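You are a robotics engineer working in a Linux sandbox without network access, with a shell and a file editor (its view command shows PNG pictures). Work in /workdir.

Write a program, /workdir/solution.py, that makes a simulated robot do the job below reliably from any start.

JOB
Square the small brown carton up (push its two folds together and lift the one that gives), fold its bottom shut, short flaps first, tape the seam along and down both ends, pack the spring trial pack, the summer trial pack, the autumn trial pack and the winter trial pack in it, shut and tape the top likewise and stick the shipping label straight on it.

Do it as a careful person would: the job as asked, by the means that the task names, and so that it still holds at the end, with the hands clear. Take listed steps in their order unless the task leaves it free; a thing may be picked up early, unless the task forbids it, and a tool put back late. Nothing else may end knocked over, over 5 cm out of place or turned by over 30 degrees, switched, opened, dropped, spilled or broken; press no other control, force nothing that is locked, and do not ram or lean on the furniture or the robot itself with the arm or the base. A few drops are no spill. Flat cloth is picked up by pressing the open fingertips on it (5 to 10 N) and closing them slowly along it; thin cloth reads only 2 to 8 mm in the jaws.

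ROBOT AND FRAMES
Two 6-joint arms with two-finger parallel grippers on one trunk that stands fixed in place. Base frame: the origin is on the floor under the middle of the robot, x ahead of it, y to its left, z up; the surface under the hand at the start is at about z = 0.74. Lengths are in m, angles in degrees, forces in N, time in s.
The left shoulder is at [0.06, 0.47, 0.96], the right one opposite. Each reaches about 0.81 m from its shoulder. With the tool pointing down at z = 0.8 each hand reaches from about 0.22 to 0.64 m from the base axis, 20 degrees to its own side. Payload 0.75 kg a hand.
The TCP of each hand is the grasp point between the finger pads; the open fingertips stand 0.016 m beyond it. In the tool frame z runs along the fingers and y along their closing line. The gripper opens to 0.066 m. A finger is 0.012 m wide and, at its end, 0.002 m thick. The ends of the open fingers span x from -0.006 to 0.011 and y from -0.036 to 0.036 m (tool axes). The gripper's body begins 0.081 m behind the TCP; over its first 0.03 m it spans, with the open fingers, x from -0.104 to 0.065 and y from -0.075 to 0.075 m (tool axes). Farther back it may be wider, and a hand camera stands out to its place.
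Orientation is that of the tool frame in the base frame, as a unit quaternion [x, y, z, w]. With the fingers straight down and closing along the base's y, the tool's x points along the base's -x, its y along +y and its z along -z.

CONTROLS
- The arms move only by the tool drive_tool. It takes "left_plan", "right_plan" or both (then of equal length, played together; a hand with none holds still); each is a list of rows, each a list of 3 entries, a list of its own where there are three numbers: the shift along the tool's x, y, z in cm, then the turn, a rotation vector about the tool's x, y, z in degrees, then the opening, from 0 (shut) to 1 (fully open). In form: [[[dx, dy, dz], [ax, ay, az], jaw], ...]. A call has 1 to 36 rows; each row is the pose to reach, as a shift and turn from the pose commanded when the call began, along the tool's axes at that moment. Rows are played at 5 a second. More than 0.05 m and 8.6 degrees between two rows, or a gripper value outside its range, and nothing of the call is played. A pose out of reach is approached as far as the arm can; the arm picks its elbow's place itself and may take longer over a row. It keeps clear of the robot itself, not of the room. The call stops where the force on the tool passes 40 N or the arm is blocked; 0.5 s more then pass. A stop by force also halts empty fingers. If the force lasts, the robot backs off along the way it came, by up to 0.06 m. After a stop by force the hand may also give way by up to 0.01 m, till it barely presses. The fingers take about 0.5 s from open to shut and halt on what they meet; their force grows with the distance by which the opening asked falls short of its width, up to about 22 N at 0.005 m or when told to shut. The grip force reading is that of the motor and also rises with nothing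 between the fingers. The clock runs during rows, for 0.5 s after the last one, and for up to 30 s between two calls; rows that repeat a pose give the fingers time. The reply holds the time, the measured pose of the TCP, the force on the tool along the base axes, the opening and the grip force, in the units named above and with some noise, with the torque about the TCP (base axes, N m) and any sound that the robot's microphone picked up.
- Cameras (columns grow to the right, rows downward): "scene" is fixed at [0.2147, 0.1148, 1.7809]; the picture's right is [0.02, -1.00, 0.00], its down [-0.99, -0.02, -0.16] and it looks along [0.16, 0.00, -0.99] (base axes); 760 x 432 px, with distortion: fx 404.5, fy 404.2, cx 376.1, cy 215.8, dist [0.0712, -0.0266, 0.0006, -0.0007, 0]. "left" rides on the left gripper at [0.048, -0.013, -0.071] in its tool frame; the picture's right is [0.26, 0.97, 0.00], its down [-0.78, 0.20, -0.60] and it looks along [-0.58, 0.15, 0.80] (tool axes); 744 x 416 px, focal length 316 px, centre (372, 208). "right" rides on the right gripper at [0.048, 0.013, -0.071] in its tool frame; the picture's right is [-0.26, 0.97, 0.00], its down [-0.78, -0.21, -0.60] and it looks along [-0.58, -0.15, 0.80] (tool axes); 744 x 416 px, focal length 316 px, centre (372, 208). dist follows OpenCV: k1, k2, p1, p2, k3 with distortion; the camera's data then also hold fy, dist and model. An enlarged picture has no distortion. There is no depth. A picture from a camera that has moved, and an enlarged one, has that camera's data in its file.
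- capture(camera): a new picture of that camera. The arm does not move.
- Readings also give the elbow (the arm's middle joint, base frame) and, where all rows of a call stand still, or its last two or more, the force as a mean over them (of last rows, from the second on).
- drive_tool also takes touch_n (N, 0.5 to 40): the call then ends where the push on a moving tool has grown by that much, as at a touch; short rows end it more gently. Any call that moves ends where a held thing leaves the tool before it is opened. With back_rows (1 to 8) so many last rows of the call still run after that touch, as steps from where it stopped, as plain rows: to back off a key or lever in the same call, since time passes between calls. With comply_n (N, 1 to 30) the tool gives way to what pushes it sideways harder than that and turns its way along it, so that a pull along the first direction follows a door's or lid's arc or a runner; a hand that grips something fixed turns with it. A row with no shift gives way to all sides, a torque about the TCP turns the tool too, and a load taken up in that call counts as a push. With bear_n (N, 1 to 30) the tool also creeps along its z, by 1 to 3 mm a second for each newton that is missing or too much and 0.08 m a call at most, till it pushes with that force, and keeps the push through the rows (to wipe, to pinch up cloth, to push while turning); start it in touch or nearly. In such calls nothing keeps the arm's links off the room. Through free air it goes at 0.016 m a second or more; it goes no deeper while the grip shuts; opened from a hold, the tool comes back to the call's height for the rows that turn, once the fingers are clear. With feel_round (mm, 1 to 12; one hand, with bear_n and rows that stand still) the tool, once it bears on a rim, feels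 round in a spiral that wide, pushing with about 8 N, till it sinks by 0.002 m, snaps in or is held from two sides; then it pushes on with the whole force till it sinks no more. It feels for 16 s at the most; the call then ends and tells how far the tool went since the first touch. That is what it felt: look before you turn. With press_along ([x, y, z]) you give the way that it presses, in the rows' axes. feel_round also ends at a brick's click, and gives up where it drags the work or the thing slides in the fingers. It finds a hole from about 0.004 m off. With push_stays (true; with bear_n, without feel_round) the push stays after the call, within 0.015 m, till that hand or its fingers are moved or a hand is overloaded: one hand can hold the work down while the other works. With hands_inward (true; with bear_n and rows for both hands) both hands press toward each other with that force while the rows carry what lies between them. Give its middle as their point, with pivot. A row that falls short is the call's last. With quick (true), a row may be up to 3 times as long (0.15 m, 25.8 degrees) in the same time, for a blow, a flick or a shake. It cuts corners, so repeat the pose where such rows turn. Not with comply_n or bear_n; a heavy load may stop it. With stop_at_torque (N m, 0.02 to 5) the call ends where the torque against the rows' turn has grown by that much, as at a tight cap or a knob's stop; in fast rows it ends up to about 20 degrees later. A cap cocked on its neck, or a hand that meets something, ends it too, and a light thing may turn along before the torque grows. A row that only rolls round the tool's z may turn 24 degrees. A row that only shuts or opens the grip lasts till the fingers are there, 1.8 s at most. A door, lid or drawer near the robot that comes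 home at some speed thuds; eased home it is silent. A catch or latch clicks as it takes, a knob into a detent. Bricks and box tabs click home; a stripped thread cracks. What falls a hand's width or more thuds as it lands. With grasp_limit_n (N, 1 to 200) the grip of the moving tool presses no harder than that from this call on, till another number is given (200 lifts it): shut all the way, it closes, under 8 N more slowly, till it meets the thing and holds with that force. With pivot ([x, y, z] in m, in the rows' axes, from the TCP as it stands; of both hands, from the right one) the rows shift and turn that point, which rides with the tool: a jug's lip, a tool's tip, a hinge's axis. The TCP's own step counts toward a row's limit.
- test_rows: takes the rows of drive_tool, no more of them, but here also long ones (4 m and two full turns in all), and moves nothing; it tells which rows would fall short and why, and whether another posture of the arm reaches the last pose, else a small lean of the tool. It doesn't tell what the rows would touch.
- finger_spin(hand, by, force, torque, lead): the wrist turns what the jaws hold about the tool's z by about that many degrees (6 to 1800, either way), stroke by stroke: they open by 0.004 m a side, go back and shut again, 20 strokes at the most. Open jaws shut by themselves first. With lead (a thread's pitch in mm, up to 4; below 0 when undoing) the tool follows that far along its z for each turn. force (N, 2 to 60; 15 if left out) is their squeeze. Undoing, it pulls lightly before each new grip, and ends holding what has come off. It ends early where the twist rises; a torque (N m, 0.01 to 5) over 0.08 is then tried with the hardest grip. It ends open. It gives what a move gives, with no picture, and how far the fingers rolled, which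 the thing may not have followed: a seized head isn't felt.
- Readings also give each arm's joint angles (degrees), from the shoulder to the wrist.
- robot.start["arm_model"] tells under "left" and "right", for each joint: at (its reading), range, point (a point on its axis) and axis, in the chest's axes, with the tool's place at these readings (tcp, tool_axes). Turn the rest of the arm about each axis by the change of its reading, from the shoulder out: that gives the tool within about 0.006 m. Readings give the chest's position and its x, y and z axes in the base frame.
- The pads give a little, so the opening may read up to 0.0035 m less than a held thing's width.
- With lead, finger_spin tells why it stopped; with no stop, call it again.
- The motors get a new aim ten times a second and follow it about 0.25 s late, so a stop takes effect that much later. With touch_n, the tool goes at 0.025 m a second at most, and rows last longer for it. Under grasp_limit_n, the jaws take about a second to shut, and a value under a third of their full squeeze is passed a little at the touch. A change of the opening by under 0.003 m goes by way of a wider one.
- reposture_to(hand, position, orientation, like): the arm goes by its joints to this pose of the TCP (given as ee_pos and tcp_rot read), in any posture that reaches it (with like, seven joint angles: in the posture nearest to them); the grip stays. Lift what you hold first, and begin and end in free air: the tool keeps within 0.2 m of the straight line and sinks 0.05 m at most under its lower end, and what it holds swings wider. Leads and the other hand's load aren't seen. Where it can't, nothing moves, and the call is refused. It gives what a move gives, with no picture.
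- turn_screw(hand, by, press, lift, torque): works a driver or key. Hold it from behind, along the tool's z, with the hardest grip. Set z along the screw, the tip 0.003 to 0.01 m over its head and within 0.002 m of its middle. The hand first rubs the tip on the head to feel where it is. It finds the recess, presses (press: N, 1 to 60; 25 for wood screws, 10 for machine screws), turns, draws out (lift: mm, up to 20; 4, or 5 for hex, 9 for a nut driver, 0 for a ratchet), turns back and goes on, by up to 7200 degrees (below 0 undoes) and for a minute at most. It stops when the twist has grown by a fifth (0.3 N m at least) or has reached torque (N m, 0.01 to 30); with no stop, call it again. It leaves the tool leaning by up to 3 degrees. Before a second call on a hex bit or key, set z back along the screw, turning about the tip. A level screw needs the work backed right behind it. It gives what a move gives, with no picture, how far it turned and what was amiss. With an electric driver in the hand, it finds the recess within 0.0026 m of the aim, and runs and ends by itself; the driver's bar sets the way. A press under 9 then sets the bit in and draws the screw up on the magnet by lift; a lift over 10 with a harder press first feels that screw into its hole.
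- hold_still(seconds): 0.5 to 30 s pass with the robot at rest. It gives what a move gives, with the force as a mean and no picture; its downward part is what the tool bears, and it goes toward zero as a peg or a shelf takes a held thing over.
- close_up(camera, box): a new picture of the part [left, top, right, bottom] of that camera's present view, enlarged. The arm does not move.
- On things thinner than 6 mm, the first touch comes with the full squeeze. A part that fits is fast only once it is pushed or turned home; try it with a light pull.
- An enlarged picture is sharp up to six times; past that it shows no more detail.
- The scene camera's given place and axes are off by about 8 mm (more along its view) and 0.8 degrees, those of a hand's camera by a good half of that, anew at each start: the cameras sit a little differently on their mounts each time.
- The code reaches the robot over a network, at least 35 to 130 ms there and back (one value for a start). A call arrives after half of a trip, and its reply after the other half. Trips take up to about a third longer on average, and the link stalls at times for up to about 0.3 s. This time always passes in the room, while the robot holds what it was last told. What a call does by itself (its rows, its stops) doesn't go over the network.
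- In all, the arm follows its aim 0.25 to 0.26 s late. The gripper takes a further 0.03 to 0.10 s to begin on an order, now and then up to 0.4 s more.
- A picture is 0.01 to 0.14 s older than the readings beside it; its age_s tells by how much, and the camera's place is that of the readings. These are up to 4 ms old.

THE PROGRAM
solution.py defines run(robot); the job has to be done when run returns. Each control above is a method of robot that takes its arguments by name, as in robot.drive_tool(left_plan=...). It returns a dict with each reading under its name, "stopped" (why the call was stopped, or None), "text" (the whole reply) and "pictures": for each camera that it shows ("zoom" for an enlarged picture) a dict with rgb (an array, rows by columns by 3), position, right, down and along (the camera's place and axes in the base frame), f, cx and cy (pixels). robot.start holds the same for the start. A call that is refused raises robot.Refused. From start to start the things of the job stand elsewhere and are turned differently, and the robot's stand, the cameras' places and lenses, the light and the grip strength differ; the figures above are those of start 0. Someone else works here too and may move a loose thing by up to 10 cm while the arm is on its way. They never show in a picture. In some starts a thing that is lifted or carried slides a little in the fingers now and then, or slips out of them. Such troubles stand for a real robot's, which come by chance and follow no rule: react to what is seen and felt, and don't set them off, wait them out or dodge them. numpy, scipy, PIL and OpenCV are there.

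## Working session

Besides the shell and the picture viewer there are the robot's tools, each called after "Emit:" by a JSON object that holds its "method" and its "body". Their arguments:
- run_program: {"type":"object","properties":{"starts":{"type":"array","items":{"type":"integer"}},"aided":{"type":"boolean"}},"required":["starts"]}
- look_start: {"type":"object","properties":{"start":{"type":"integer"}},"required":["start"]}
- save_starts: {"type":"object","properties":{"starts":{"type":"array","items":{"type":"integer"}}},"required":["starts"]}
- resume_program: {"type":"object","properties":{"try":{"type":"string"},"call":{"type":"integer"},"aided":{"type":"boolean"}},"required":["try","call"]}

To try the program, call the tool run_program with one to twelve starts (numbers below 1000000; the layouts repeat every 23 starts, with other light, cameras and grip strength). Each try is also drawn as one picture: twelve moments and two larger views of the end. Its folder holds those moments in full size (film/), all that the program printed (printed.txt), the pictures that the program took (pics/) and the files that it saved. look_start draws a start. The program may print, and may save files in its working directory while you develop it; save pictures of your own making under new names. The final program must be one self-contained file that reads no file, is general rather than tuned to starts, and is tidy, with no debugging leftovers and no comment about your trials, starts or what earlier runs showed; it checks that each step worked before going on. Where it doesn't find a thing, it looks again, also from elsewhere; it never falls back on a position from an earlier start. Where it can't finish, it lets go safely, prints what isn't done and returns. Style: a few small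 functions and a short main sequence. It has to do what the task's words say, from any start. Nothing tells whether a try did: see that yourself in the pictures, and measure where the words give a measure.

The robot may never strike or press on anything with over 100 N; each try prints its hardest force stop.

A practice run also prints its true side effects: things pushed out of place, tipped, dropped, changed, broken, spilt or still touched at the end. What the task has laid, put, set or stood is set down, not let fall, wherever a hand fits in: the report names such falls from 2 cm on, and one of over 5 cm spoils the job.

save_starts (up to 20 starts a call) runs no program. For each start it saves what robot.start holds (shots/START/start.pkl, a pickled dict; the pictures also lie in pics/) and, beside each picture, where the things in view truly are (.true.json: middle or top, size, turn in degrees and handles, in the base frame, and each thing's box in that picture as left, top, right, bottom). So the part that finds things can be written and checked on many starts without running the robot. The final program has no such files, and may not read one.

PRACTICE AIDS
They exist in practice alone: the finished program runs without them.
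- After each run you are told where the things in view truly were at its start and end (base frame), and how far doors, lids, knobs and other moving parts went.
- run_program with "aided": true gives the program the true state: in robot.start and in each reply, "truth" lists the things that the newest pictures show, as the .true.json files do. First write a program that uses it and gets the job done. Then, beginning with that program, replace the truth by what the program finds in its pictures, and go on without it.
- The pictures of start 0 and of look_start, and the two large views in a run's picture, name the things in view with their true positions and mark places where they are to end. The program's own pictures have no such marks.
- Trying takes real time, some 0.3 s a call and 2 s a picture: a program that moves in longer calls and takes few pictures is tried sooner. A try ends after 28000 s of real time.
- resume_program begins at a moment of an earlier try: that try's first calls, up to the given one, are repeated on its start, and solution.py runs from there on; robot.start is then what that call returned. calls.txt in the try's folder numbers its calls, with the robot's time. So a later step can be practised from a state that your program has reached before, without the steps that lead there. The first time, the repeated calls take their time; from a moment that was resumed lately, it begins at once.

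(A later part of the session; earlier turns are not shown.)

View /workdir/tmp/a.png

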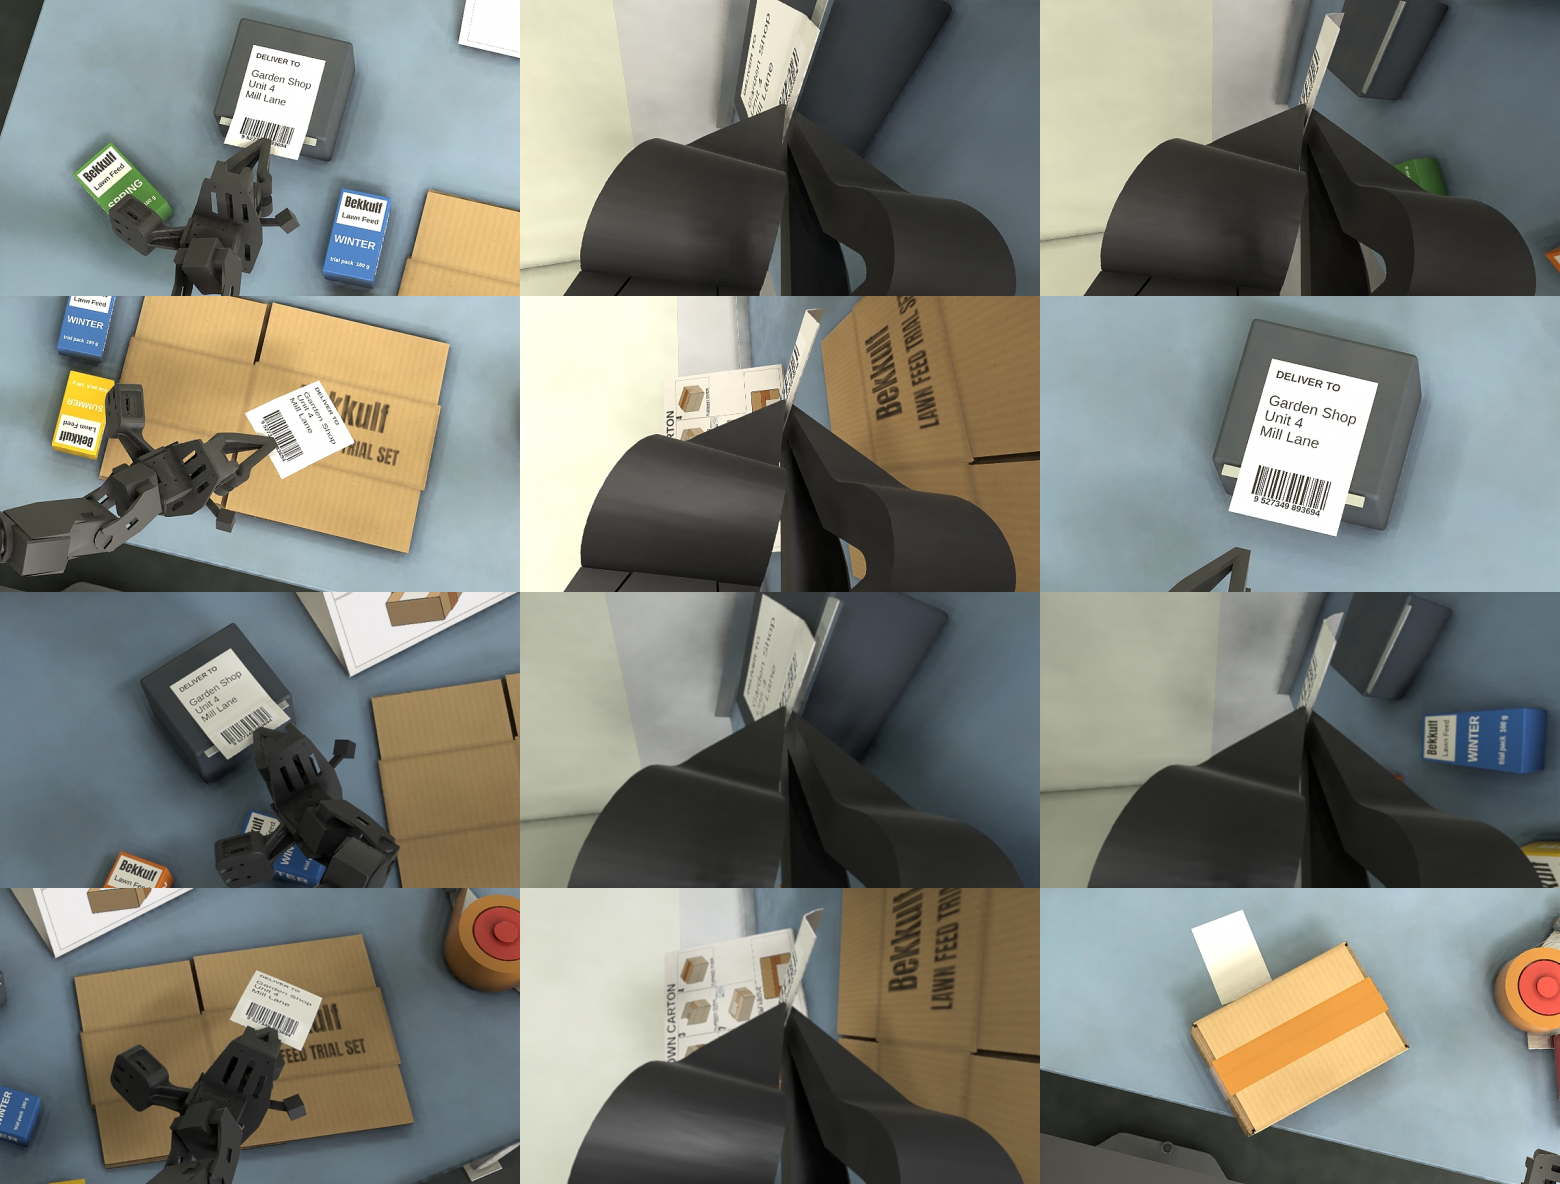

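```bash
cd /workdir && cat tmp/p1.py && grep -n "def pack_votes" -A45 src/eye.py && diff -r tmp/src_105 src | head -150
```

```text
exec(open('/workdir/tmp/lib.py').read())
r='105_start289'; tint=View(pic(r,1)).tint; print(tint); e=Off([],tint); ims=[]
for n in (440,441):
    v=View(pic(r,n),tint=tint); raw=v.votes(**{**dict.fromkeys(PACKS, -0.1), 'autumn': 1, "white": 0.1, "tape": 0.5, "grey": -0.4})
    ims+=[draw(v,np.zeros((0,3,3)),'raw',raw),draw(v,np.zeros((0,3,3)),'hull',e.pack_votes(v,'autumn')),draw(v,np.zeros((0,3,3)),'in',v.votes(autumn=1))]
montage(ims,3,520)
326:    def pack_votes(self, view, name):
327-        """Votes for a pack's colour and for the print that this colour surrounds."""
328-        votes = view.votes(**{**dict.fromkeys(PACKS, -0.1), name: 1, "white": 0.1, "tape": 0.5 if name == "autumn" else 0, "grey": -0.4})
329-        if self.standing is not None:                     # the carton's shaded inside looks orange
330-            votes *= 1 - view.silhouette(box_shape(self.standing[2, 3], *numbers(self.standing), 0, 0, 0, 0, 0)) * (votes > 0)
331-        least = np.full_like(votes, -1)
332-        for patch in cv2.findContours(np.uint8(votes > 0.5), cv2.RETR_EXTERNAL, cv2.CHAIN_APPROX_SIMPLE)[0]:
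333-            cv2.fillConvexPoly(least, cv2.convexHull(patch), 0.5)
334-        return np.maximum(votes, least)
335-
336-    def fit_pack(self, view, name, P, lies, spread):
337-        """The best of the ways in which a pack may lie near P (turn and size): how well it matches, its frame and its size."""
338-        votes, fits = self.pack_votes(view, name), []
339-        for by, size in lies:
340-            x, score = view.fit(votes, lambda *x: [block(place(*x), size)], numbers(P @ turn(Z, by)), [spread, spread, 1500 * spread], 12)
341-            fits.append((score, view.match(votes, [block(place(*x), size)]), place(*x), size))
342-        return max(fits, key=lambda fit: fit[0])[1:]
343-
344-    def spot_pack(self, view, name):
345-        x = view.scan(self.pack_votes(view, name), PACK[:2], TABLE + 0.025, (0.2, 0.72), (-0.25, 0.5), range(0, 180, 15))
346-        return self.fit_pack(view, name, place(*x), [(0, PACK), (90, PACK)], 0.008)
347-
348-    def pack(self, name):
349-        """Where a pack is, and its size as it lies."""
350-        def find(view, closer):
351-            match, P, _ = self.spot_pack(view, name)
352-            if match > 0.35:
353-                view = closer(block(P, PACK))
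354-                fit = self.fit_pack(view, name, P, [(0, PACK)], 0.005)
355-                for orders in ([[0, 1, 2]], [[0, 1, 2], [2, 1, 0], [2, 0, 1]]):          # flat, then also on a side or on end
356-                    if fit[0] < 0.9:
357-                        fit = self.fit_pack(view, name, fit[1], [(by, PACK[order]) for by in (0, 90) for order in orders], 0.008)
358-                self.match = fit[0]
359-                return fit[1:] if fit[0] > 0.65 else None
360-
361-        return self.search("the %s pack" % name, find, "left", (0.4, 0.35), (0.45, 0.1), (0.6, 0.3))
362-
363-    def pack_stays(self, name, P, size):
364-        """Whether the left hand's camera sees the pack where it was found."""
365-        match, Q, _ = self.fit_pack(self.hand_view("left"), name, P, [(0, size)], 0.008); log("  stays", round(match, 2), np.array(numbers(inv(P) @ Q)))
366-        return match > 0.6 and close(P, Q, 0.018, 12)
367-
368-    def obstacles(self, name):
369-        """Frames and sizes of the label feeder and of the packs on the table, but for this one."""
370-        view = self.view()
371-        found = [self.spot_pack(view, other) for other in PACKS if other != name and other not in self.packed]
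diff -r tmp/src_105/exp.py src/exp.py
1c1,2
< def gun_test(robot):
---
> def test(robot):
>     k=int(os.getcwd().split('start')[1])
3d3
<     home=eye.gun(); v=variant([0,1,2])
5,19c5,12
<         eye.view(); t=g.robot.truth['red tape gun']; log('TRUE',tag,'#%d'%g.robot.n,t['centre'],t['yaw'],t['tilt'])
<     def fetch():
<         truth('before'); eye.gun_place=home
<         persist(g,eye,fetch_gun,tries=2); truth('after')
<     if v<2:
<         F=lifted(site(eye,*FLIPPING),0.029); drag_gun(g,home,F); flip_gun(g,eye.gun(),F); truth('flipped')
<         G,lie=eye.dropped_gun(); drag_gun(g,G,place(0.53,-0.45,[106,56][v],home[2,3])); fetch()
<         if v==1:
<             drag_gun(g,eye.gun(),place(0.57,-0.4,127,home[2,3])); G=eye.gun(); slide(g,'right',G[:3,3]+0.029*Z,0.07*X,16); fetch()
<     else:
<         take_gun(g,eye); T=place(*[(0.6,-0.42,110),(0.52,-0.42,60)][v-2],TABLE+0.062)@turn(X,-90)@holding(42)
<         q=min((joints('right',lifted(T,0.1),np.array(n,float)) for n in ([0,0,90,90,60,0],[0,0,90,-90,-60,0])),key=lambda q:np.abs(q-g.angles('right')).max())
<         g.glide(right=(lifted(T,0.1),q),rate=6); settle(g,'right',lifted(T,0.02)); g.go('right',lifted(g.aim['right'],-0.02),None); g.load=None; g.go('right',1.0)
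<         g.go('right',g.aim['right']@shift(0,0,-0.05),lifted(g.aim['right']@shift(0,0,-0.05),0.18)); let_go(g); fetch()
<     log('done',g.last['clock'])
---
>         eye.view(g.pose('left')[:3,3],0.15); t=g.robot.truth['shipping label']; eye.hand_view('left'); log('TRUE',tag,'#%d'%g.robot.n,t['centre'],t['yaw'],t['tilt'],apply(inv(g.pose('left')),t['centre']),g.width('left'),g.last['left_finger_force'],g.angles('left'))
>     Seen.note=lambda s,tag: truth(tag)
>     L=place(0.398,-0.125,-48,0.847)
>     hold=lambda x,z: L @ finger([0.018 - LABEL[0] / 2 + x, 0, z], 0, 70, -90)
>     take_label(g,eye); truth('taken')
>     g.fly(hold(0.02,0.1),flipped=True); truth('flown'); settle(g,'left',hold(0.02,0.085)); truth('hover')
>     for k in range(3):
>         g.fly(place(0.5,0.23,0,0.86)@inv(L)@hold(0.02,0.1),flipped=True); g.fly(hold(0.02,0.1),flipped=True); truth('again')
diff -r tmp/src_105/eye.py src/eye.py
328a329,330
>         if self.standing is not None:                     # the carton's shaded inside looks orange
>             votes *= 1 - view.silhouette(box_shape(self.standing[2, 3], *numbers(self.standing), 0, 0, 0, 0, 0)) * (votes > 0)
diff -r tmp/src_105/job.py src/job.py
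72c72
<     rig.go(side, lifted(T, 0.04), lifted(T, 0.004), step=0.015)
---
>     rig.go(side, lifted(T, 0.04), lifted(T, 0.02), lifted(T, 0.01), step=0.015)
115c115
< def persist(rig, eye, step, *arguments, tries=4):
---
> def persist(rig, eye, step, *arguments, tries=5):
309c309
<     end, B = min(piles, key=piles.get), eye.box(OPEN)[0]
---
>     end, B = min(piles, key=piles.get), bring(rig, eye, OPEN, PACKING, 0.045, 15)
477a478
>     off = shift(off[:3, 3] / 2 + 0.007 * Z)
479c480
<     off = bear(rig, 19, right=-Z)["right"] @ shift(off[:3, 3] / 2); eye.note(90)
---
>     off = bear(rig, 19, right=-Z)["right"] @ off; eye.note(90)
493a495,497
>     if 9 <= angle < 45 and not close(C, site(eye, *OPENING), 0.05, 18):
>         drag_flat(rig, eye)
>         C, angle = eye.tube()
497,499d500
<     elif angle < 45 and not close(C, site(eye, *OPENING), 0.05, 18):
<         drag_flat(rig, eye)
<         C, angle = eye.tube()
```

```bash
cd /workdir && sed -i 's/e=Off(\[\],tint); ims=\[\]/e=Off([],tint); ims=[]; e.standing=place(0.335,0.04,-86,0.845)/' tmp/p1.py && python3 tmp/p1.py && grep -n "standing" src/*.py && python3 mk.py && python3 tmp/lint.py solution.py | grep -v 'unused local'; wc -l solution.py
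```

```text
(array([-0.1387,  0.0753], dtype=float32), np.float32(89.97743))
src/aided.py:35:        s.view(block(s.standing,[0.24,0.2,0]),0.06); B=BF(g); x=''
src/eye.py:175:    """The standing carton with its upper hinges at z; its near, right, far and left flaps are folded in by their angles."""
src/eye.py:204:        self.lying, self.standing = None, None            # the carton as it was last seen
src/eye.py:329:        if self.standing is not None:                     # the carton's shaded inside looks orange
src/eye.py:330:            votes *= 1 - view.silhouette(box_shape(self.standing[2, 3], *numbers(self.standing), 0, 0, 0, 0, 0)) * (votes > 0)
src/eye.py:377:        B = self.standing
src/eye.py:413:        """The frame of the standing carton, and the angles of its two long flaps, near and far."""
src/eye.py:417:        B = self.standing if near is None else near
src/eye.py:425:                self.standing = place(*x[:3], B[2, 3])
src/eye.py:426:                return self.standing, [self.flap_angle(view, B[2, 3], x[:4], k, x[4 + k]) for k in (0, 2)]
src/job.py:529:    eye.standing = lifted(goal, UPSIDE_DOWN - foot)
src/job.py:537:    if eye.standing is None:
src/job.py:590:    eye.standing = lifted(end, UPRIGHT - 0.07)
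src/job.py:598:    if not upright(eye.standing):
src/job.py:601:        eye.standing = lifted(eye.standing, UPSIDE_DOWN - UPRIGHT)
src/job.py:927:    if eye.tape_on_top(eye.standing).mean() > 0.6 and sealed(rig, eye):
src/job.py:1006:         + [("squaring the carton up", square_up), ("standing it on end", stand_on_end),
1931 lines
unused globals {'set_aside', 'run', 'pack'}
unknown attrs set()
longest [143, 143, 144, 145, 145, 146, 151, 151, 154, 157, 162, 162]
1930 solution.py
```

View /workdir/tmp/a.png

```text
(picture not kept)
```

```bash
cd /workdir && cat src/main.py && sed -n 1,420p src/job.py
```

```text
def run(robot):
    rig = Rig(robot)
    eye = Eye(rig)
    for done, (_, step, *arguments) in enumerate(STEPS):
        try:
            persist(rig, eye, step, *arguments)
        except (Failed, robot.Refused):
            print("Not done: " + ", ".join(dict.fromkeys(what for what, *_ in STEPS[done:])) + ".")
            return
    print("The carton is packed, taped and labelled.")


# ------------------------------------------------------------ shared moves

OPENING = (0.405, -0.06, -93, 0.13)    # x, y, heading and least distance from the table's edge: for the flat carton,
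FOLDING = (0.34, 0.005, -86, 0.07)     # for work on its flaps, for packing
PACKING = (0.335, 0.04, -86, 0.065)
TAPING = (0.38, -0.13, -44, 0.11)      # and along its seam
FLIPPING = (0.5, -0.42, 20, 0.22)      # the same for turning the tape gun over


def site(eye, x, y, yaw, room):
    return place(max(x, eye.edge + room), y, yaw)


def inward(side):
    """Heading, in the carton's frame, from a hand's own end of the carton to its middle."""
    return 90 + 90 * mirror(side)


def both(rig, pose, *ways, **options):
    """Move both hands alike; pose(side, *way) gives a hand's pose and opening for each of the ways."""
    rig.move(**{s: [pose(s, *way) for way in ways] for s in SIDES}, **options)


def feel(rig, side, way, force=6):
    """Move until something is touched; False if nothing is."""
    return not rig.go(side, shift(way) @ rig.aim[side], step=0.004, touch_n=force)


def bear(rig, force, tries=7, **ways):
    """Push on with one or both hands, each along its own way, until they read this force; returns what was added to the aims."""
    start = dict(rig.aim)
    for _ in range(tries):
        missing = {s: min(10, force + rig.force(s) @ way) for s, way in ways.items()}
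        missing = {s: m for s, m in missing.items() if not -5 < m < 2.5}
        if not missing:
            break
        rig.move(**{s: reined(rig, s, pushing(rig, s, rig.aim[s], 0.7 * m * ways[s])) for s, m in missing.items()}, step=0.006)
    return {s: shift(rig.aim[s][:3, 3] - start[s][:3, 3]) for s in ways}


def pushing(rig, side, T, force):
    """Where to aim for a hand that is held at T to exert this force."""
    return shift(give(side, rig.angles(side), force)) @ T


def reined(rig, side, T):
    """The aim T, but not so far from the hand that the robot takes the arm for blocked."""
    lead = T[:3, 3] - rig.pose(side)[:3, 3]
    return shift(lead * min(0, 0.069 / np.linalg.norm(lead) - 1)) @ T


def settle(rig, side, T, tolerance=0.002):
    """Bring the measured pose to T by aiming off; returns that offset, which also holds for poses nearby."""
    for _ in range(4):
        error = T[:3, 3] - rig.pose(side)[:3, 3]
        twisted = rotvec(T @ inv(rig.pose(side)))
        if np.linalg.norm(error) < tolerance and np.linalg.norm(twisted) < 2.5:
            break
        A = twist([0, 0, 0, *(0.7 * twisted)]) @ rig.aim[side]
        A[:3, 3] = rig.aim[side][:3, 3] + 0.9 * error
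        rig.go(side, A)
    return rig.aim[side] @ inv(T)


def slide(rig, side, top, way, force=11):
    """Press the shut fingertips on the top of a thing and move it along the way."""
    away = top - shoulder(side)
    T = finger(top, heading(away), np.interp(np.linalg.norm(away), [0.59, 0.71], [18, 35]))
    rig.fly(**{side: lifted(T, 0.1)}, jaw=0.0)
    rig.go(side, lifted(T, 0.04), lifted(T, 0.02), lifted(T, 0.01), step=0.015)
    bear(rig, force, **{side: -Z})
    rig.go(side, pushing(rig, side, shift(way) @ rig.aim[side], 5 * unit(way)), None, step=0.006)
    rig.go(side, lifted(rig.pose(side), 0.03), lifted(rig.pose(side), 0.12), step=0.015)
    park(rig, side)


def park(rig, *sides):
    rig.fly(**{s: rig.rest[s] for s in sides or SIDES}, jaw=1.0)


def drawn_up(side, T, height, reach=0.48):
    """The pose T lifted, and drawn in to within this reach of the shoulder."""
    away = (T[:3, 3] - shoulder(side)) * [1, 1, 0]
    return shift(height * Z - unit(away) * max(0, np.linalg.norm(away) - reach)) @ T


def set_down(rig):
    """Lower what is carried until the hand sinks no further; one touch alone may be the joints' friction."""
    side, rig.load = rig.load[0], None
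    for _ in range(5):
        height = rig.pose(side)[2, 3]
        feel(rig, side, (TABLE - height) * Z, 8)
        if height - rig.pose(side)[2, 3] < 0.006:
            return


def let_go(rig):
    """Set down what is carried, ease the fingers open, draw both hands back and park them."""
    if rig.load:
        set_down(rig)
    back = {s: rig.pose(s) @ shift(0, 0, -0.05) for s in SIDES}
    for ways in ({s: (rig.pose(s), min(1.0, rig.width(s) / JAW + 0.25)) for s in SIDES}, back,
                 {s: lifted(T, max(0.0, 1.03 - T[2, 3])) for s, T in back.items()}):
        try:
            rig.move(**ways, step=0.012)
        except Stopped:
            continue
    for s in SIDES:
        rig.repose(s, rig.rest[s], posture(s, rig.rest[s]))
    park(rig)


def persist(rig, eye, step, *arguments, tries=5):
    """Do a step; where it goes wrong, let go and start it afresh from what is then seen."""
    while True:
        try:
            return step(rig, eye, *arguments)
        except (Failed, rig.robot.Refused) as trouble:
            print("%s: %s" % (step.__name__.replace("_", " "), trouble))
            let_go(rig)
            tries -= 0.5 if isinstance(trouble, Slipped) else 1
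            if tries <= 0:
                raise


def approach(rig, find, T, above, jaw=1.0):
    """Bring both hands to above(side, T) and look again, following the thing if it has been moved."""
    for _ in range(4):
        rig.fly(**{s: above(s, T) for s in SIDES}, jaw=jaw)
        T, before = find(), T
        if close(T, before, 0.015, 6):
            return T
    raise Failed("the carton does not stay where it was seen")


def get_bearings(rig, eye):
    eye.choose_rest()
    park(rig)
    eye.calibrate(eye.show("left") + eye.show("right"))
    eye.find_edge()
    for s in SIDES:
        eye.trim_wrist(s)


# ------------------------------------------------------------------- packs

def outline(P, size, n=5):
    """Points all over the footprint of a thing."""
    grid = np.linspace(-0.5, 0.5, n)
    return apply(P, [[a * size[0], b * size[1], 0] for a in grid for b in grid])


def gap(P, size, points):
    """Least distance from the points to a block that stands at P."""
    p = apply(inv(P), points) - [0, 0, size[2] / 2]
    return np.linalg.norm(np.maximum(np.abs(p) - np.array(size) / 2, 0), axis=1).min()


def strain(T, others=()):
    """How hard a pose is for the left arm: zero in the middle of its range and well clear of other things."""
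    q, hand = posture("left", T), apply(T, np.vstack([BODY, PRONGS]))
    room = min([hand[:len(BODY), 2].min() - TABLE] + [gap(P, size, hand) for P, size in others])
    if margin(q) < 2 or room < 0.004:
        return np.inf
    return max(0, 45 - q[2]) + max(0, 25 - margin(q)) + max(0, 20 - q[4]) + 0.03 * abs(q[5]) + max(0, 30 - 1500 * room)


def easiest(P, grips, others=()):
    """Of grips (cost, pose in the pack's frame), the pose that suits the arm best, and what it costs in all."""
    best = None, np.inf
    for cost, grip in sorted(grips, key=lambda g: g[0]):
        if cost < best[1]:
            cost += max(strain(P @ grip, others), strain(lifted(P @ grip @ shift(0, 0, -0.075), 0.05)))
            best = (grip, cost) if cost < best[1] else best
    return best


def any_grips(size):
    return [(0.4 * abs(lean) + 1.5 * abs(tilt) + 300 * abs(off),
             turn(Z, way) @ shift(off, 0, size[2] - 0.004) @ turn(X, tilt) @ turn(Y, 180 - lean))
            for way in (90, -90) for lean in range(-49, 50, 7) for tilt in (0, -6, 6, -11, 11, -16, 16) for off in (0, -0.022, 0.022)]


def packing_grips(size):
    """Upright and off the pack's middle, so that the gripper's body fits between the carton's short flaps."""
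    return [(0, turn(Z, way) @ shift(0.022, 0, size[2]) @ turn(Y, 180)) for way in (90, -90)]


def pull_free(rig, P, size, others):
    """Press on a pack that the fingers cannot get at, and slide it to where they can."""
    def cost(way):
        Q = shift(way) @ P
        return easiest(Q, packing_grips(size), others)[1] + 1000 * (gap(Q, size, points) < 0.003) + 200 * np.linalg.norm(way)

    points = np.vstack([outline(Q, s, 9) for Q, s in others])
    ways = [far * np.array([cosd(a), sind(a), 0]) for far in (0.06, 0.045, 0.03) for a in (180, 150, 210, 120, 240, 90, 270)]
    slide(rig, "left", apply(P, size[2] * Z), min(ways, key=cost))


def take_pack(rig, eye, name, grips, others):
    """Lift a pack with the left hand; returns its size and the grip."""
    def over(back):
        return P @ grip @ shift(0, 0, -back)

    doubted = place(0, 0)
    for _ in range(5):
        P, size = eye.pack(name)
        grip, cost = easiest(P, grips(size), others)
        if cost > 55:
            pull_free(rig, P, size, others)
            continue
        rig.fly(lifted(over(0.075), 0.05), jaw=1.0)
        rig.go("left", over(0.075))
        if eye.pack_stays(name, P, size) or close(P, doubted, 0.004, 3):
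            break
        doubted = P
        rig.go("left", lifted(rig.aim["left"], 0.05))
        park(rig, "left")
    else:
        raise Failed("the fingers do not get at the %s pack" % name)
    for size in (size, size[::-1]):                       # its width tells whether it lies flat or on its side
        settle(rig, "left", over(0.04))
        if feel(rig, "left", 0.04 * over(0)[:3, 2], 14):
            raise Failed("a finger has come down on the %s pack" % name)
        rig.go("left", 0.0)
        if abs(rig.width("left") - size[0]) < 0.0065:
            rig.load = "left", "the %s pack" % name
            rig.go("left", lifted(over(0), 0.03), lifted(over(0.06), 0.07), step=0.015)
            return size, grip
        if abs(rig.width("left") - size[2]) > 0.0065:
            break
        grip = lifted(grip, size[0] - size[2])
        rig.go("left", 1.0)
    raise Failed("the %s pack is not between the fingers" % name)


def free_spot(eye, others, later, size, grip):
    """A place on the left of the table with room for the fingers, from where the pack can be packed."""
    points = np.vstack([outline(P, s) for P, s in others])

    def room(P):
        x, y, _ = outline(P, size, 2).T
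        return min(gap(P, size + [0.035, 0, 0], points), x.min() - eye.edge, 0.485 - y.max(), y.min() - 0.185)

    def worth(P):
        return 2000 * min(room(P), 0.025) - strain(P @ grip, others) - easiest(P, packing_grips(size), later)[1]

    spots = [place(x, y, yaw) for x in np.arange(0.27, 0.6, 0.02) for y in np.arange(0.22, 0.46, 0.02) for yaw in range(-180, 180, 30)]
    return max(sorted(spots, key=room)[-300:], key=worth)


def open_carton(B):
    """The room that the open carton takes."""
    return place(*numbers(B)), np.array([LENGTH + 0.03, WIDTH + 0.03, UPRIGHT + FLAP + 0.01])


def set_aside(rig, eye, name):
    """Move a pack that lies where the carton needs room, or that cannot be packed from where it lies."""
    (P, size), others = eye.pack(name), eye.obstacles(name)
    later = others + [open_carton(site(eye, *PACKING))]
    if outline(P, size, 2)[:, 1].min() > 0.18 and easiest(P, packing_grips(size), later)[1] < 45:
        return
    size, grip = take_pack(rig, eye, name, any_grips, others)
    grip = tool(grip[:3, 3], grip[:3, 2] * [0, 1, 1], y=X * np.sign(grip[0, 1]))
    T = free_spot(eye, others, later, size, grip) @ grip
    rig.fly(lifted(T, 0.12))
    rig.go("left", lifted(T, 0.02), step=0.02)
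    settle(rig, "left", lifted(T, 0.02), 0.004)
    feel(rig, "left", -0.03 * Z)
    rig.load = None
    rig.go("left", 1.0)
    rig.go("left", lifted(rig.aim["left"], 0.1), step=0.025)
    park(rig, "left")


def spread_flap(rig, eye):
    """Bend the far long flap outward, while the other hand holds the near one, so that the gripper fits in."""
    def at(side, B, out, z):
        return B @ finger([0, -mirror(side) * (HINGE[1] + out), z], inward(side), 25 if side == "right" else 38, 180)

    def pull(angle, force):
        far = at("left", B, JAW / 2 + 0.055 * sind(angle), 0.055 * cosd(angle))
        rig.move(pushing(rig, "left", far, force * B[:3, :3] @ [0, cosd(angle), -sind(angle)]),
                 pushing(rig, "right", at("right", B, JAW / 2, 0.028), -force * B[:3, 1]), step=0.008)
        far, near = (apply(inv(B) @ rig.pose(s), TIP * Z) for s in SIDES)
        return heading([far[2], far[1] - near[1] - JAW - WIDTH])

    B, (_, far) = eye.box(OPEN)
    if far < -12:
        return
    B, angle = approach(rig, lambda: eye.box(OPEN)[0], B, lambda s, B: at(s, B, 0, 0.14)), 0
    rig.move([at("left", B, 0, 0.09), at("left", B, 0, 0.055)], [at("right", B, 0, 0.09), at("right", B, 0, 0.028)], step=0.015)
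    for force in (4, 5, 6, 7.5, 9, 11):
        angle = pull(np.clip(angle + 24, 15, 52), force); log("   pull", force, round(angle), rig.force("left").round(), rig.force("right").round())
        if angle > 46:
            break
    rig.move([at("left", B, *w) for w in ((0.055, 0.048), (0.025, 0.055), (0.025, 0.12))],
             [at("right", B, *w) for w in ((0.028, 0.028), (0, 0.03), (0, 0.12))], step=0.012)
    park(rig)
    if eye.box(OPEN)[1][1] > -10:
        raise Failed("the long flap has not stayed open")


def put_in(rig, eye, name):
    """Set a pack on the lower of the two piles at the carton's ends."""
    piles = {end: sum(height for e, height in eye.packed.values() if e == end) for end in (1, -1)}
    end, B = min(piles, key=piles.get), bring(rig, eye, OPEN, PACKING, 0.045, 15)
    size, _ = take_pack(rig, eye, name, packing_grips, eye.obstacles(name) + [open_carton(B)])
    low, eye.packed[name] = 0.004 - HEIGHT + piles[end] + size[2], (end, size[2])

    def at(u, z):
        v, lean = np.interp(z, [-0.047, 0.013], [0.002, 0.014]), np.interp(z, [0.06, 0.14], [0, 14])
        return B @ shift(0, v, z) @ turn([0.5, -1, 0], lean) @ turn(Z, 90 + 90 * end) @ shift(0.022 - u, 0, 0) @ turn(Y, 180)

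    rig.go("left", drawn_up("left", rig.aim["left"], 0.09), step=0.025)
    rig.fly(at(0.035, 0.15))
    off = settle(rig, "left", at(0.035, 0.135), 0.003)
    rig.go("left", off @ at(0.035, low + 0.09), off @ at(0.035, low + 0.055), step=0.018)
    rig.go("left", off @ at(0.058, low + 0.048), off @ at(0.058, low + 0.02), off @ at(0.058, low), None, step=0.01)
    rig.load = None
    rig.go("left", 1.0)
    rig.go("left", off @ at(0.056, low + 0.03), off @ at(0.04, low + 0.06), off @ at(0.04, 0.14), step=0.02)
    park(rig, "left")


def pack(rig, eye, name):
    if name in eye.packed and eye.in_carton(name):
        return
    eye.packed.pop(name, None)
    put_in(rig, eye, name)
    if not eye.in_carton(name):
        raise Failed("the %s pack is not in the carton" % name)


# --------------------------------------------------- squaring the carton up

def drag_flat(rig, eye):
    """Press on the flat carton with both hands and slide it to where it is opened."""
    goal = site(eye, *OPENING)
    for _ in range(5):
        C = eye.tube(changed=True)[0]
        if close(C, goal, 0.02, 6):
            return C
        by = wrap(heading(goal[:3, 0]) - heading(C[:3, 0]))
        by = np.clip(1.1 * by + np.clip(by, -4, 4), -56, 56)                  # the soft arms fall short

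        def at(side, C, t, z):
            a, b = apply(C, [0.075, 0, 0.012]), apply(goal, [0.075, 0, 0.012])
            toward, span = 90 * mirror(side) + by * (t - 0.5), np.interp(np.linalg.norm(a - shoulder(side)), [0.75, 0.83], [0.1, 0.16])
            p = a + t * (b - a) + [-span * cosd(toward), -span * sind(toward), z]
            return finger(p, 50 * mirror(side), np.interp(np.linalg.norm(p - shoulder(side)), [0.62, 0.73], [25, 47]))

        C = approach(rig, lambda: eye.tube()[0], C, lambda s, C: at(s, C, 0, 0.1), 0.0)
        both(rig, at, (C, 0, 0.008))
        off = bear(rig, 15, left=-Z, right=-Z)
        both(rig, lambda s, t: off[s] @ at(s, C, t, 0.008), *[(t,) for t in np.linspace(0, 1, 7)], (1,), step=0.012)
        both(rig, at, (C, 1, 0.1))
        park(rig)
    raise Failed("the flat carton has not followed the hands")


def fingertip(rig, side):
    """Where the outer fingertip of a hand at a fold is read to be."""
    return apply(rig.pose(side), [0, -mirror(side) * rig.width(side) / 2, TIP])


def table_level(rig, *sides):
    """Touch the table; returns the height above it that is then read for the fingertips."""
    bear(rig, 12, **{s: -Z for s in sides})
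    level = {s: fingertip(rig, s)[2] - TABLE for s in sides}
    if max(level.values()) > 0.015:
        raise Failed("the table is not under the fingers")
    return level


def close_in(rig, pose, heights, along):
    """Slant down and inward in short steps, so that no joint sticks, until both fingertips meet the folds at these heights.

    Returns the heights and the distance from the folds that were then aimed at."""
    aims = {s: z + 0.003 for s, z in heights.items()}
    rig.move(**{s: [pose(s, 0.03, z + 0.016), pose(s, 0.042, z + 0.014), pose(s, 0.034, z)] for s, z in aims.items()}, step=0.012)
    for out in (0.028, 0.022, 0.016, *np.arange(0.01, -0.024, -0.005)):
        errors = {s: TABLE + z - fingertip(rig, s)[2] for s, z in heights.items()}
        aims = {s: np.clip(z + np.clip(0.7 * errors[s], -0.005, 0.0015), heights[s] - 0.01, heights[s] + 0.009) for s, z in aims.items()}
        rig.move(**{s: pose(s, out, z) for s, z in aims.items()}); log("   in %.3f" % out, *[np.round([1000 * (aims[s] - heights[s]), 1000 * (fingertip(rig, s)[2] - TABLE - heights[s]), rig.force(s) @ along], 1) for s in SIDES], np.linalg.norm(fingertip(rig, "left") - fingertip(rig, "right")).round(4))
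        if out < 0.012 and (rig.force("right") - rig.force("left")) @ along > 11:
            return aims, out
    raise Failed("a finger has slipped over its fold")


def push_folds(rig, eye):
    """Push the two folds together and lift the right one, which gives; the carton then stays a little open."""
    def pad(C, out, z, lean=30, rolled=0.0):
        """The left hand's outer finger at the left fold; rolling takes the other finger out of the wall's way."""
        T = finger([-LENGTH / 2 - out - 0.005 * rolled, 0, z], -20 * rolled, lean, 80 * rolled - 90)
        return C @ T @ shift(0, -JAW / 2, 0), 1.0

    def lift(C, out, z, angle=0):
        p = [LENGTH / 2 + WIDTH * cosd(angle) + out, 0, WIDTH * sind(angle) - 0.0003 * angle + z]
        return C @ finger(p, 180, np.interp(angle, [28, 50], [8, 25]), 90), 0.0

    def beside(side, C, out, z):
        return (pad if side == "left" else lift)(C, out, z)

    def squeeze(*ways):
        """Each way is the angle, the force and the left hand's attitude; returns how far apart the folds then are."""
        plans = {"left": [], "right": []}
        for angle, force, *attitude in ways:
            D = C @ shift(WIDTH / 2 * (1 - cosd(min(angle, 42))), 0, 0)
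            down = 5 if attitude else 0.2 * force
            for s, (T, jaw), F in (("left", pad(D, 0, aims["left"], *attitude), force * C[:3, 0] - down * Z),
                                   ("right", lift(D, 0, aims["right"], angle), -force * C[:3, 0])):
                plans[s].append((pushing(rig, s, off[s] @ T, F), jaw))
        rig.move(**plans, step=0.007, angle=6)
        return np.linalg.norm(fingertip(rig, "left") - fingertip(rig, "right"))

    C = approach(rig, lambda: eye.tube()[0], drag_flat(rig, eye), lambda s, C: beside(s, C, 0.024, 0.1)[0], 0.0)
    both(rig, beside, (C, 0.024, 0.008))
```

```bash
cd /workdir && rm -rf tmp/src_108 && cp -r src tmp/src_108 && cp solution.py tmp/solution_108.py
```

```text
(no output)
```

Emit:
{"method": "run_program", "body": {"starts": [298,299,301,302,303,304,305,306,307,308,309,310]}}

```text
start 298: the program ran to its end; ended at 1156 s after 659 calls; force stops 0; side effects: none; picture: runs/108_start298/film.png
truly, at the start (base frame, m): small brown carton middle [0.493, -0.029, 0.742], turned -99.0 degrees; spring trial pack middle [0.377, 0.303, 0.76], turned 144.0 degrees; small brown carton inside top [0.449, -0.022, 0.818], turned -99.0 degrees; summer trial pack middle [0.446, 0.153, 0.76], turned -72.0 degrees; autumn trial pack middle [0.476, 0.305, 0.76], turned 175.0 degrees; winter trial pack middle [0.621, 0.15, 0.76], turned -7.0 degrees; shipping label middle [0.575, 0.302, 0.815], turned -111.0 degrees; small brown carton front bottom flap middle [0.405, -0.014, 0.742], turned to 0.0 degrees (shut 90.0, open 0.0); small brown carton left bottom flap middle [0.415, 0.02, 0.748], turned to 0.0 degrees (shut 90.0, open 0.0); label feeder middle [0.6, 0.293, 0.777], turned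 -111.0 degrees; small brown carton back bottom flap middle [0.381, -0.162, 0.751], turned to 0.0 degrees (shut 90.0, open 0.0); small brown carton left wall middle [0.499, 0.006, 0.748], turned to 2.0 degrees (shut 90.0, open 0.0); small brown carton back wall middle [0.468, -0.177, 0.751], turned to 178.0 degrees (shut 90.0, open 0.0); small brown carton left top flap middle [0.582, -0.008, 0.748], turned to 0.0 degrees (shut 90.0, open 0.0); small brown carton front top flap middle [0.581, -0.044, 0.742], turned to 0.0 degrees (shut 90.0, open 0.0); small brown carton back top flap middle [0.556, -0.192, 0.751], turned to 0.0 degrees (shut 90.0, open 0.0)
truly, at the end (base frame, m): small brown carton middle [0.46, -0.088, 0.792], turned -46.0 degrees; shipping label middle [0.427, -0.126, 0.845], turned -136.0 degrees; small brown carton back top flap middle [0.377, -0.168, 0.843], turned to 89.8 degrees (shut 90.0, open 0.0); small brown carton back wall middle [0.35, -0.194, 0.792], turned to 90.5 degrees (shut 90.0, open 0.0); small brown carton right top flap middle [0.456, -0.195, 0.839], turned to 90.0 degrees (shut 90.0, open 0.0); small brown carton right wall middle [0.482, -0.222, 0.792], turned to 89.5 degrees (shut 90.0, open 0.0); small brown carton left top flap middle [0.354, -0.088, 0.839], turned to 90.0 degrees (shut 90.0, open 0.0); small brown carton front top flap middle [0.433, -0.114, 0.843], turned to 90.3 degrees (shut 90.0, open 0.0); red tape gun middle [0.544, -0.49, 0.769], turned 17.0 degrees; small brown carton left wall middle [0.328, -0.06, 0.792], turned to 89.5 degrees (shut 90.0, open 0.0)
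truly, parts that move: small brown carton front bottom flap turns from 90 (shut) to 0 (open) degrees: 0 at the start, 0 to 90.3 on the way, 90 at the end; small brown carton left bottom flap turns from 90 (shut) to 0 (open) degrees: 0 at the start, -8.5 to 105 on the way, 89.7 at the end; small brown carton back bottom flap turns from 90 (shut) to 0 (open) degrees: 0 at the start, 0 to 90.3 on the way, 90 at the end; small brown carton left wall turns from 90 (shut) to 0 (open) degrees: 2 at the start, 2 to 135 on the way, 89.5 at the end; small brown carton back wall turns from 90 (shut) to 0 (open) degrees: 178 at the start, 45 to 178 on the way, 90.5 at the end; small brown carton left top flap turns from 90 (shut) to 0 (open) degrees: 0 at the start, 0 to 98 on the way, 90 at the end; small brown carton front top flap turns from 90 (shut) to 0 (open) degrees: 0 at the start, -52.1 to 90.3 on the way, 90.3 at the end; small brown carton back top flap turns from 90 (shut) to 0 (open) degrees: 0 at the start, -3.3 to 90.3 on the way, 89.8 at the end
The label lies 0.1 degrees off the carton's length.
The carton is packed, taped and labelled.

start 299: the program ran to its end; ended at 1096 s after 654 calls; force stops 0; side effects: none; picture: runs/108_start299/film.png
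truly, at the start (base frame, m): spring trial pack middle [0.416, 0.207, 0.76], turned 101.0 degrees; small brown carton inside top [0.38, -0.063, 0.818], turned -72.0 degrees; summer trial pack middle [0.287, 0.164, 0.76], turned -169.0 degrees; autumn trial pack middle [0.307, 0.321, 0.76], turned 146.0 degrees; winter trial pack middle [0.529, 0.353, 0.76], turned -103.0 degrees; shipping label middle [0.596, 0.231, 0.815], turned -95.0 degrees; small brown carton left bottom flap middle [0.33, -0.042, 0.748], turned to 0.0 degrees (shut 90.0, open 0.0); small brown carton front bottom flap middle [0.338, -0.077, 0.742], turned to 0.0 degrees (shut 90.0, open 0.0); small brown carton left wall middle [0.411, -0.015, 0.748], turned to 2.0 degrees (shut 90.0, open 0.0); label feeder middle [0.622, 0.229, 0.777], turned -95.0 degrees; small brown carton back bottom flap middle [0.385, -0.219, 0.751], turned to 0.0 degrees (shut 90.0, open 0.0); small brown carton left top flap middle [0.491, 0.011, 0.748], turned to 0.0 degrees (shut 90.0, open 0.0); small brown carton back wall middle [0.469, -0.191, 0.751], turned to 178.0 degrees (shut 90.0, open 0.0); small brown carton front top flap middle [0.506, -0.021, 0.742], turned to 0.0 degrees (shut 90.0, open 0.0); small brown carton back top flap middle [0.553, -0.163, 0.751], turned to 0.0 degrees (shut 90.0, open 0.0)
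truly, at the end (base frame, m): small brown carton middle [0.431, -0.081, 0.792], turned -46.0 degrees; shipping label middle [0.394, -0.113, 0.845], turned -136.0 degrees; small brown carton back top flap middle [0.349, -0.162, 0.843], turned to 90.1 degrees (shut 90.0, open 0.0); small brown carton back wall middle [0.321, -0.189, 0.792], turned to 90.1 degrees (shut 90.0, open 0.0); small brown carton right top flap middle [0.428, -0.188, 0.839], turned to 90.0 degrees (shut 90.0, open 0.0); red tape gun middle [0.488, -0.416, 0.769], turned 23.0 degrees; small brown carton right wall middle [0.454, -0.215, 0.792], turned to 89.9 degrees (shut 90.0, open 0.0); small brown carton front top flap middle [0.404, -0.108, 0.843], turned to 90.3 degrees (shut 90.0, open 0.0); small brown carton left top flap middle [0.325, -0.082, 0.839], turned to 90.0 degrees (shut 90.0, open 0.0); small brown carton left wall middle [0.298, -0.055, 0.792], turned to 89.9 degrees (shut 90.0, open 0.0)
truly, parts that move: small brown carton left bottom flap turns from 90 (shut) to 0 (open) degrees: 0 at the start, -7 to 104.6 on the way, 89.7 at the end; small brown carton front bottom flap turns from 90 (shut) to 0 (open) degrees: 0 at the start, 0 to 90.3 on the way, 90 at the end; small brown carton left wall turns from 90 (shut) to 0 (open) degrees: 2 at the start, 2 to 135 on the way, 89.9 at the end; small brown carton back bottom flap turns from 90 (shut) to 0 (open) degrees: 0 at the start, 0 to 90.3 on the way, 90 at the end; small brown carton left top flap turns from 90 (shut) to 0 (open) degrees: 0 at the start, 0 to 98 on the way, 90 at the end; small brown carton back wall turns from 90 (shut) to 0 (open) degrees: 178 at the start, 45 to 178 on the way, 90.1 at the end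; small brown carton front top flap turns from 90 (shut) to 0 (open) degrees: 0 at the start, -46.6 to 90.3 on the way, 90.3 at the end; small brown carton back top flap turns from 90 (shut) to 0 (open) degrees: 0 at the start, -3 to 90.3 on the way, 90.1 at the end
pack: a finger has come down on the spring pack
pack: the autumn pack has slipped out of the fingers
The label lies 0.5 degrees off the carton's length.
The carton is packed, taped and labelled.

start 301: the program ran to its end; ended at 1009 s after 607 calls; force stops 0; side effects: none; picture: runs/108_start301/film.png
truly, at the start (base frame, m): small brown carton middle [0.4, -0.045, 0.742], turned -90.0 degrees; spring trial pack middle [0.426, 0.154, 0.76], turned 113.0 degrees; small brown carton inside top [0.355, -0.045, 0.818], turned -90.0 degrees; summer trial pack middle [0.271, 0.159, 0.76], turned -18.0 degrees; autumn trial pack middle [0.437, 0.348, 0.76], turned -51.0 degrees; winter trial pack middle [0.578, 0.106, 0.76], turned -167.0 degrees; shipping label middle [0.555, 0.23, 0.815], turned -90.0 degrees; small brown carton front bottom flap middle [0.311, -0.045, 0.742], turned to 0.0 degrees (shut 90.0, open 0.0); small brown carton left bottom flap middle [0.315, -0.01, 0.748], turned to 0.0 degrees (shut 90.0, open 0.0); small brown carton left wall middle [0.4, -0.01, 0.748], turned to 2.0 degrees (shut 90.0, open 0.0); small brown carton back bottom flap middle [0.311, -0.195, 0.751], turned to 0.0 degrees (shut 90.0, open 0.0); small brown carton back wall middle [0.4, -0.195, 0.751], turned to 178.0 degrees (shut 90.0, open 0.0); small brown carton left top flap middle [0.485, -0.01, 0.748], turned to 0.0 degrees (shut 90.0, open 0.0); small brown carton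 front top flap middle [0.489, -0.045, 0.742], turned to 0.0 degrees (shut 90.0, open 0.0); label feeder middle [0.581, 0.23, 0.777], turned -90.0 degrees; small brown carton back top flap middle [0.489, -0.195, 0.751], turned to 0.0 degrees (shut 90.0, open 0.0)
truly, at the end (base frame, m): small brown carton middle [0.427, -0.091, 0.792], turned -48.0 degrees; shipping label middle [0.394, -0.129, 0.845], turned -138.0 degrees; red tape gun middle [0.421, -0.47, 0.769], turned 14.0 degrees; small brown carton back top flap middle [0.343, -0.17, 0.843], turned to 89.8 degrees (shut 90.0, open 0.0); small brown carton back wall middle [0.315, -0.195, 0.792], turned to 90.6 degrees (shut 90.0, open 0.0); small brown carton right top flap middle [0.421, -0.198, 0.839], turned to 90.0 degrees (shut 90.0, open 0.0); small brown carton right wall middle [0.447, -0.226, 0.792], turned to 89.4 degrees (shut 90.0, open 0.0); small brown carton front top flap middle [0.399, -0.116, 0.843], turned to 90.3 degrees (shut 90.0, open 0.0); small brown carton left top flap middle [0.322, -0.088, 0.839], turned to 90.0 degrees (shut 90.0, open 0.0); small brown carton left wall middle [0.295, -0.061, 0.792], turned to 89.3 degrees (shut 90.0, open 0.0)
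truly, parts that move: small brown carton front bottom flap turns from 90 (shut) to 0 (open) degrees: 0 at the start, 0 to 90.3 on the way, 90 at the end; small brown carton left bottom flap turns from 90 (shut) to 0 (open) degrees: 0 at the start, -6.2 to 104.7 on the way, 89.7 at the end; small brown carton left wall turns from 90 (shut) to 0 (open) degrees: 2 at the start, 2 to 135 on the way, 89.3 at the end; small brown carton back bottom flap turns from 90 (shut) to 0 (open) degrees: 0 at the start, 0 to 90.3 on the way, 90 at the end; small brown carton back wall turns from 90 (shut) to 0 (open) degrees: 178 at the start, 45 to 178 on the way, 90.6 at the end; small brown carton left top flap turns from 90 (shut) to 0 (open) degrees: 0 at the start, 0 to 98.1 on the way, 90 at the end; small brown carton front top flap turns from 90 (shut) to 0 (open) degrees: 0 at the start, -50.2 to 90.3 on the way, 90.3 at the end; small brown carton back top flap turns from 90 (shut) to 0 (open) degrees: 0 at the start, -3.2 to 90.3 on the way, 89.8 at the end
The label lies 0.1 degrees off the carton's length.
The carton is packed, taped and labelled.

start 302: the program ran to its end; ended at 1080 s after 657 calls; force stops 0; side effects: none; picture: runs/108_start302/film.png
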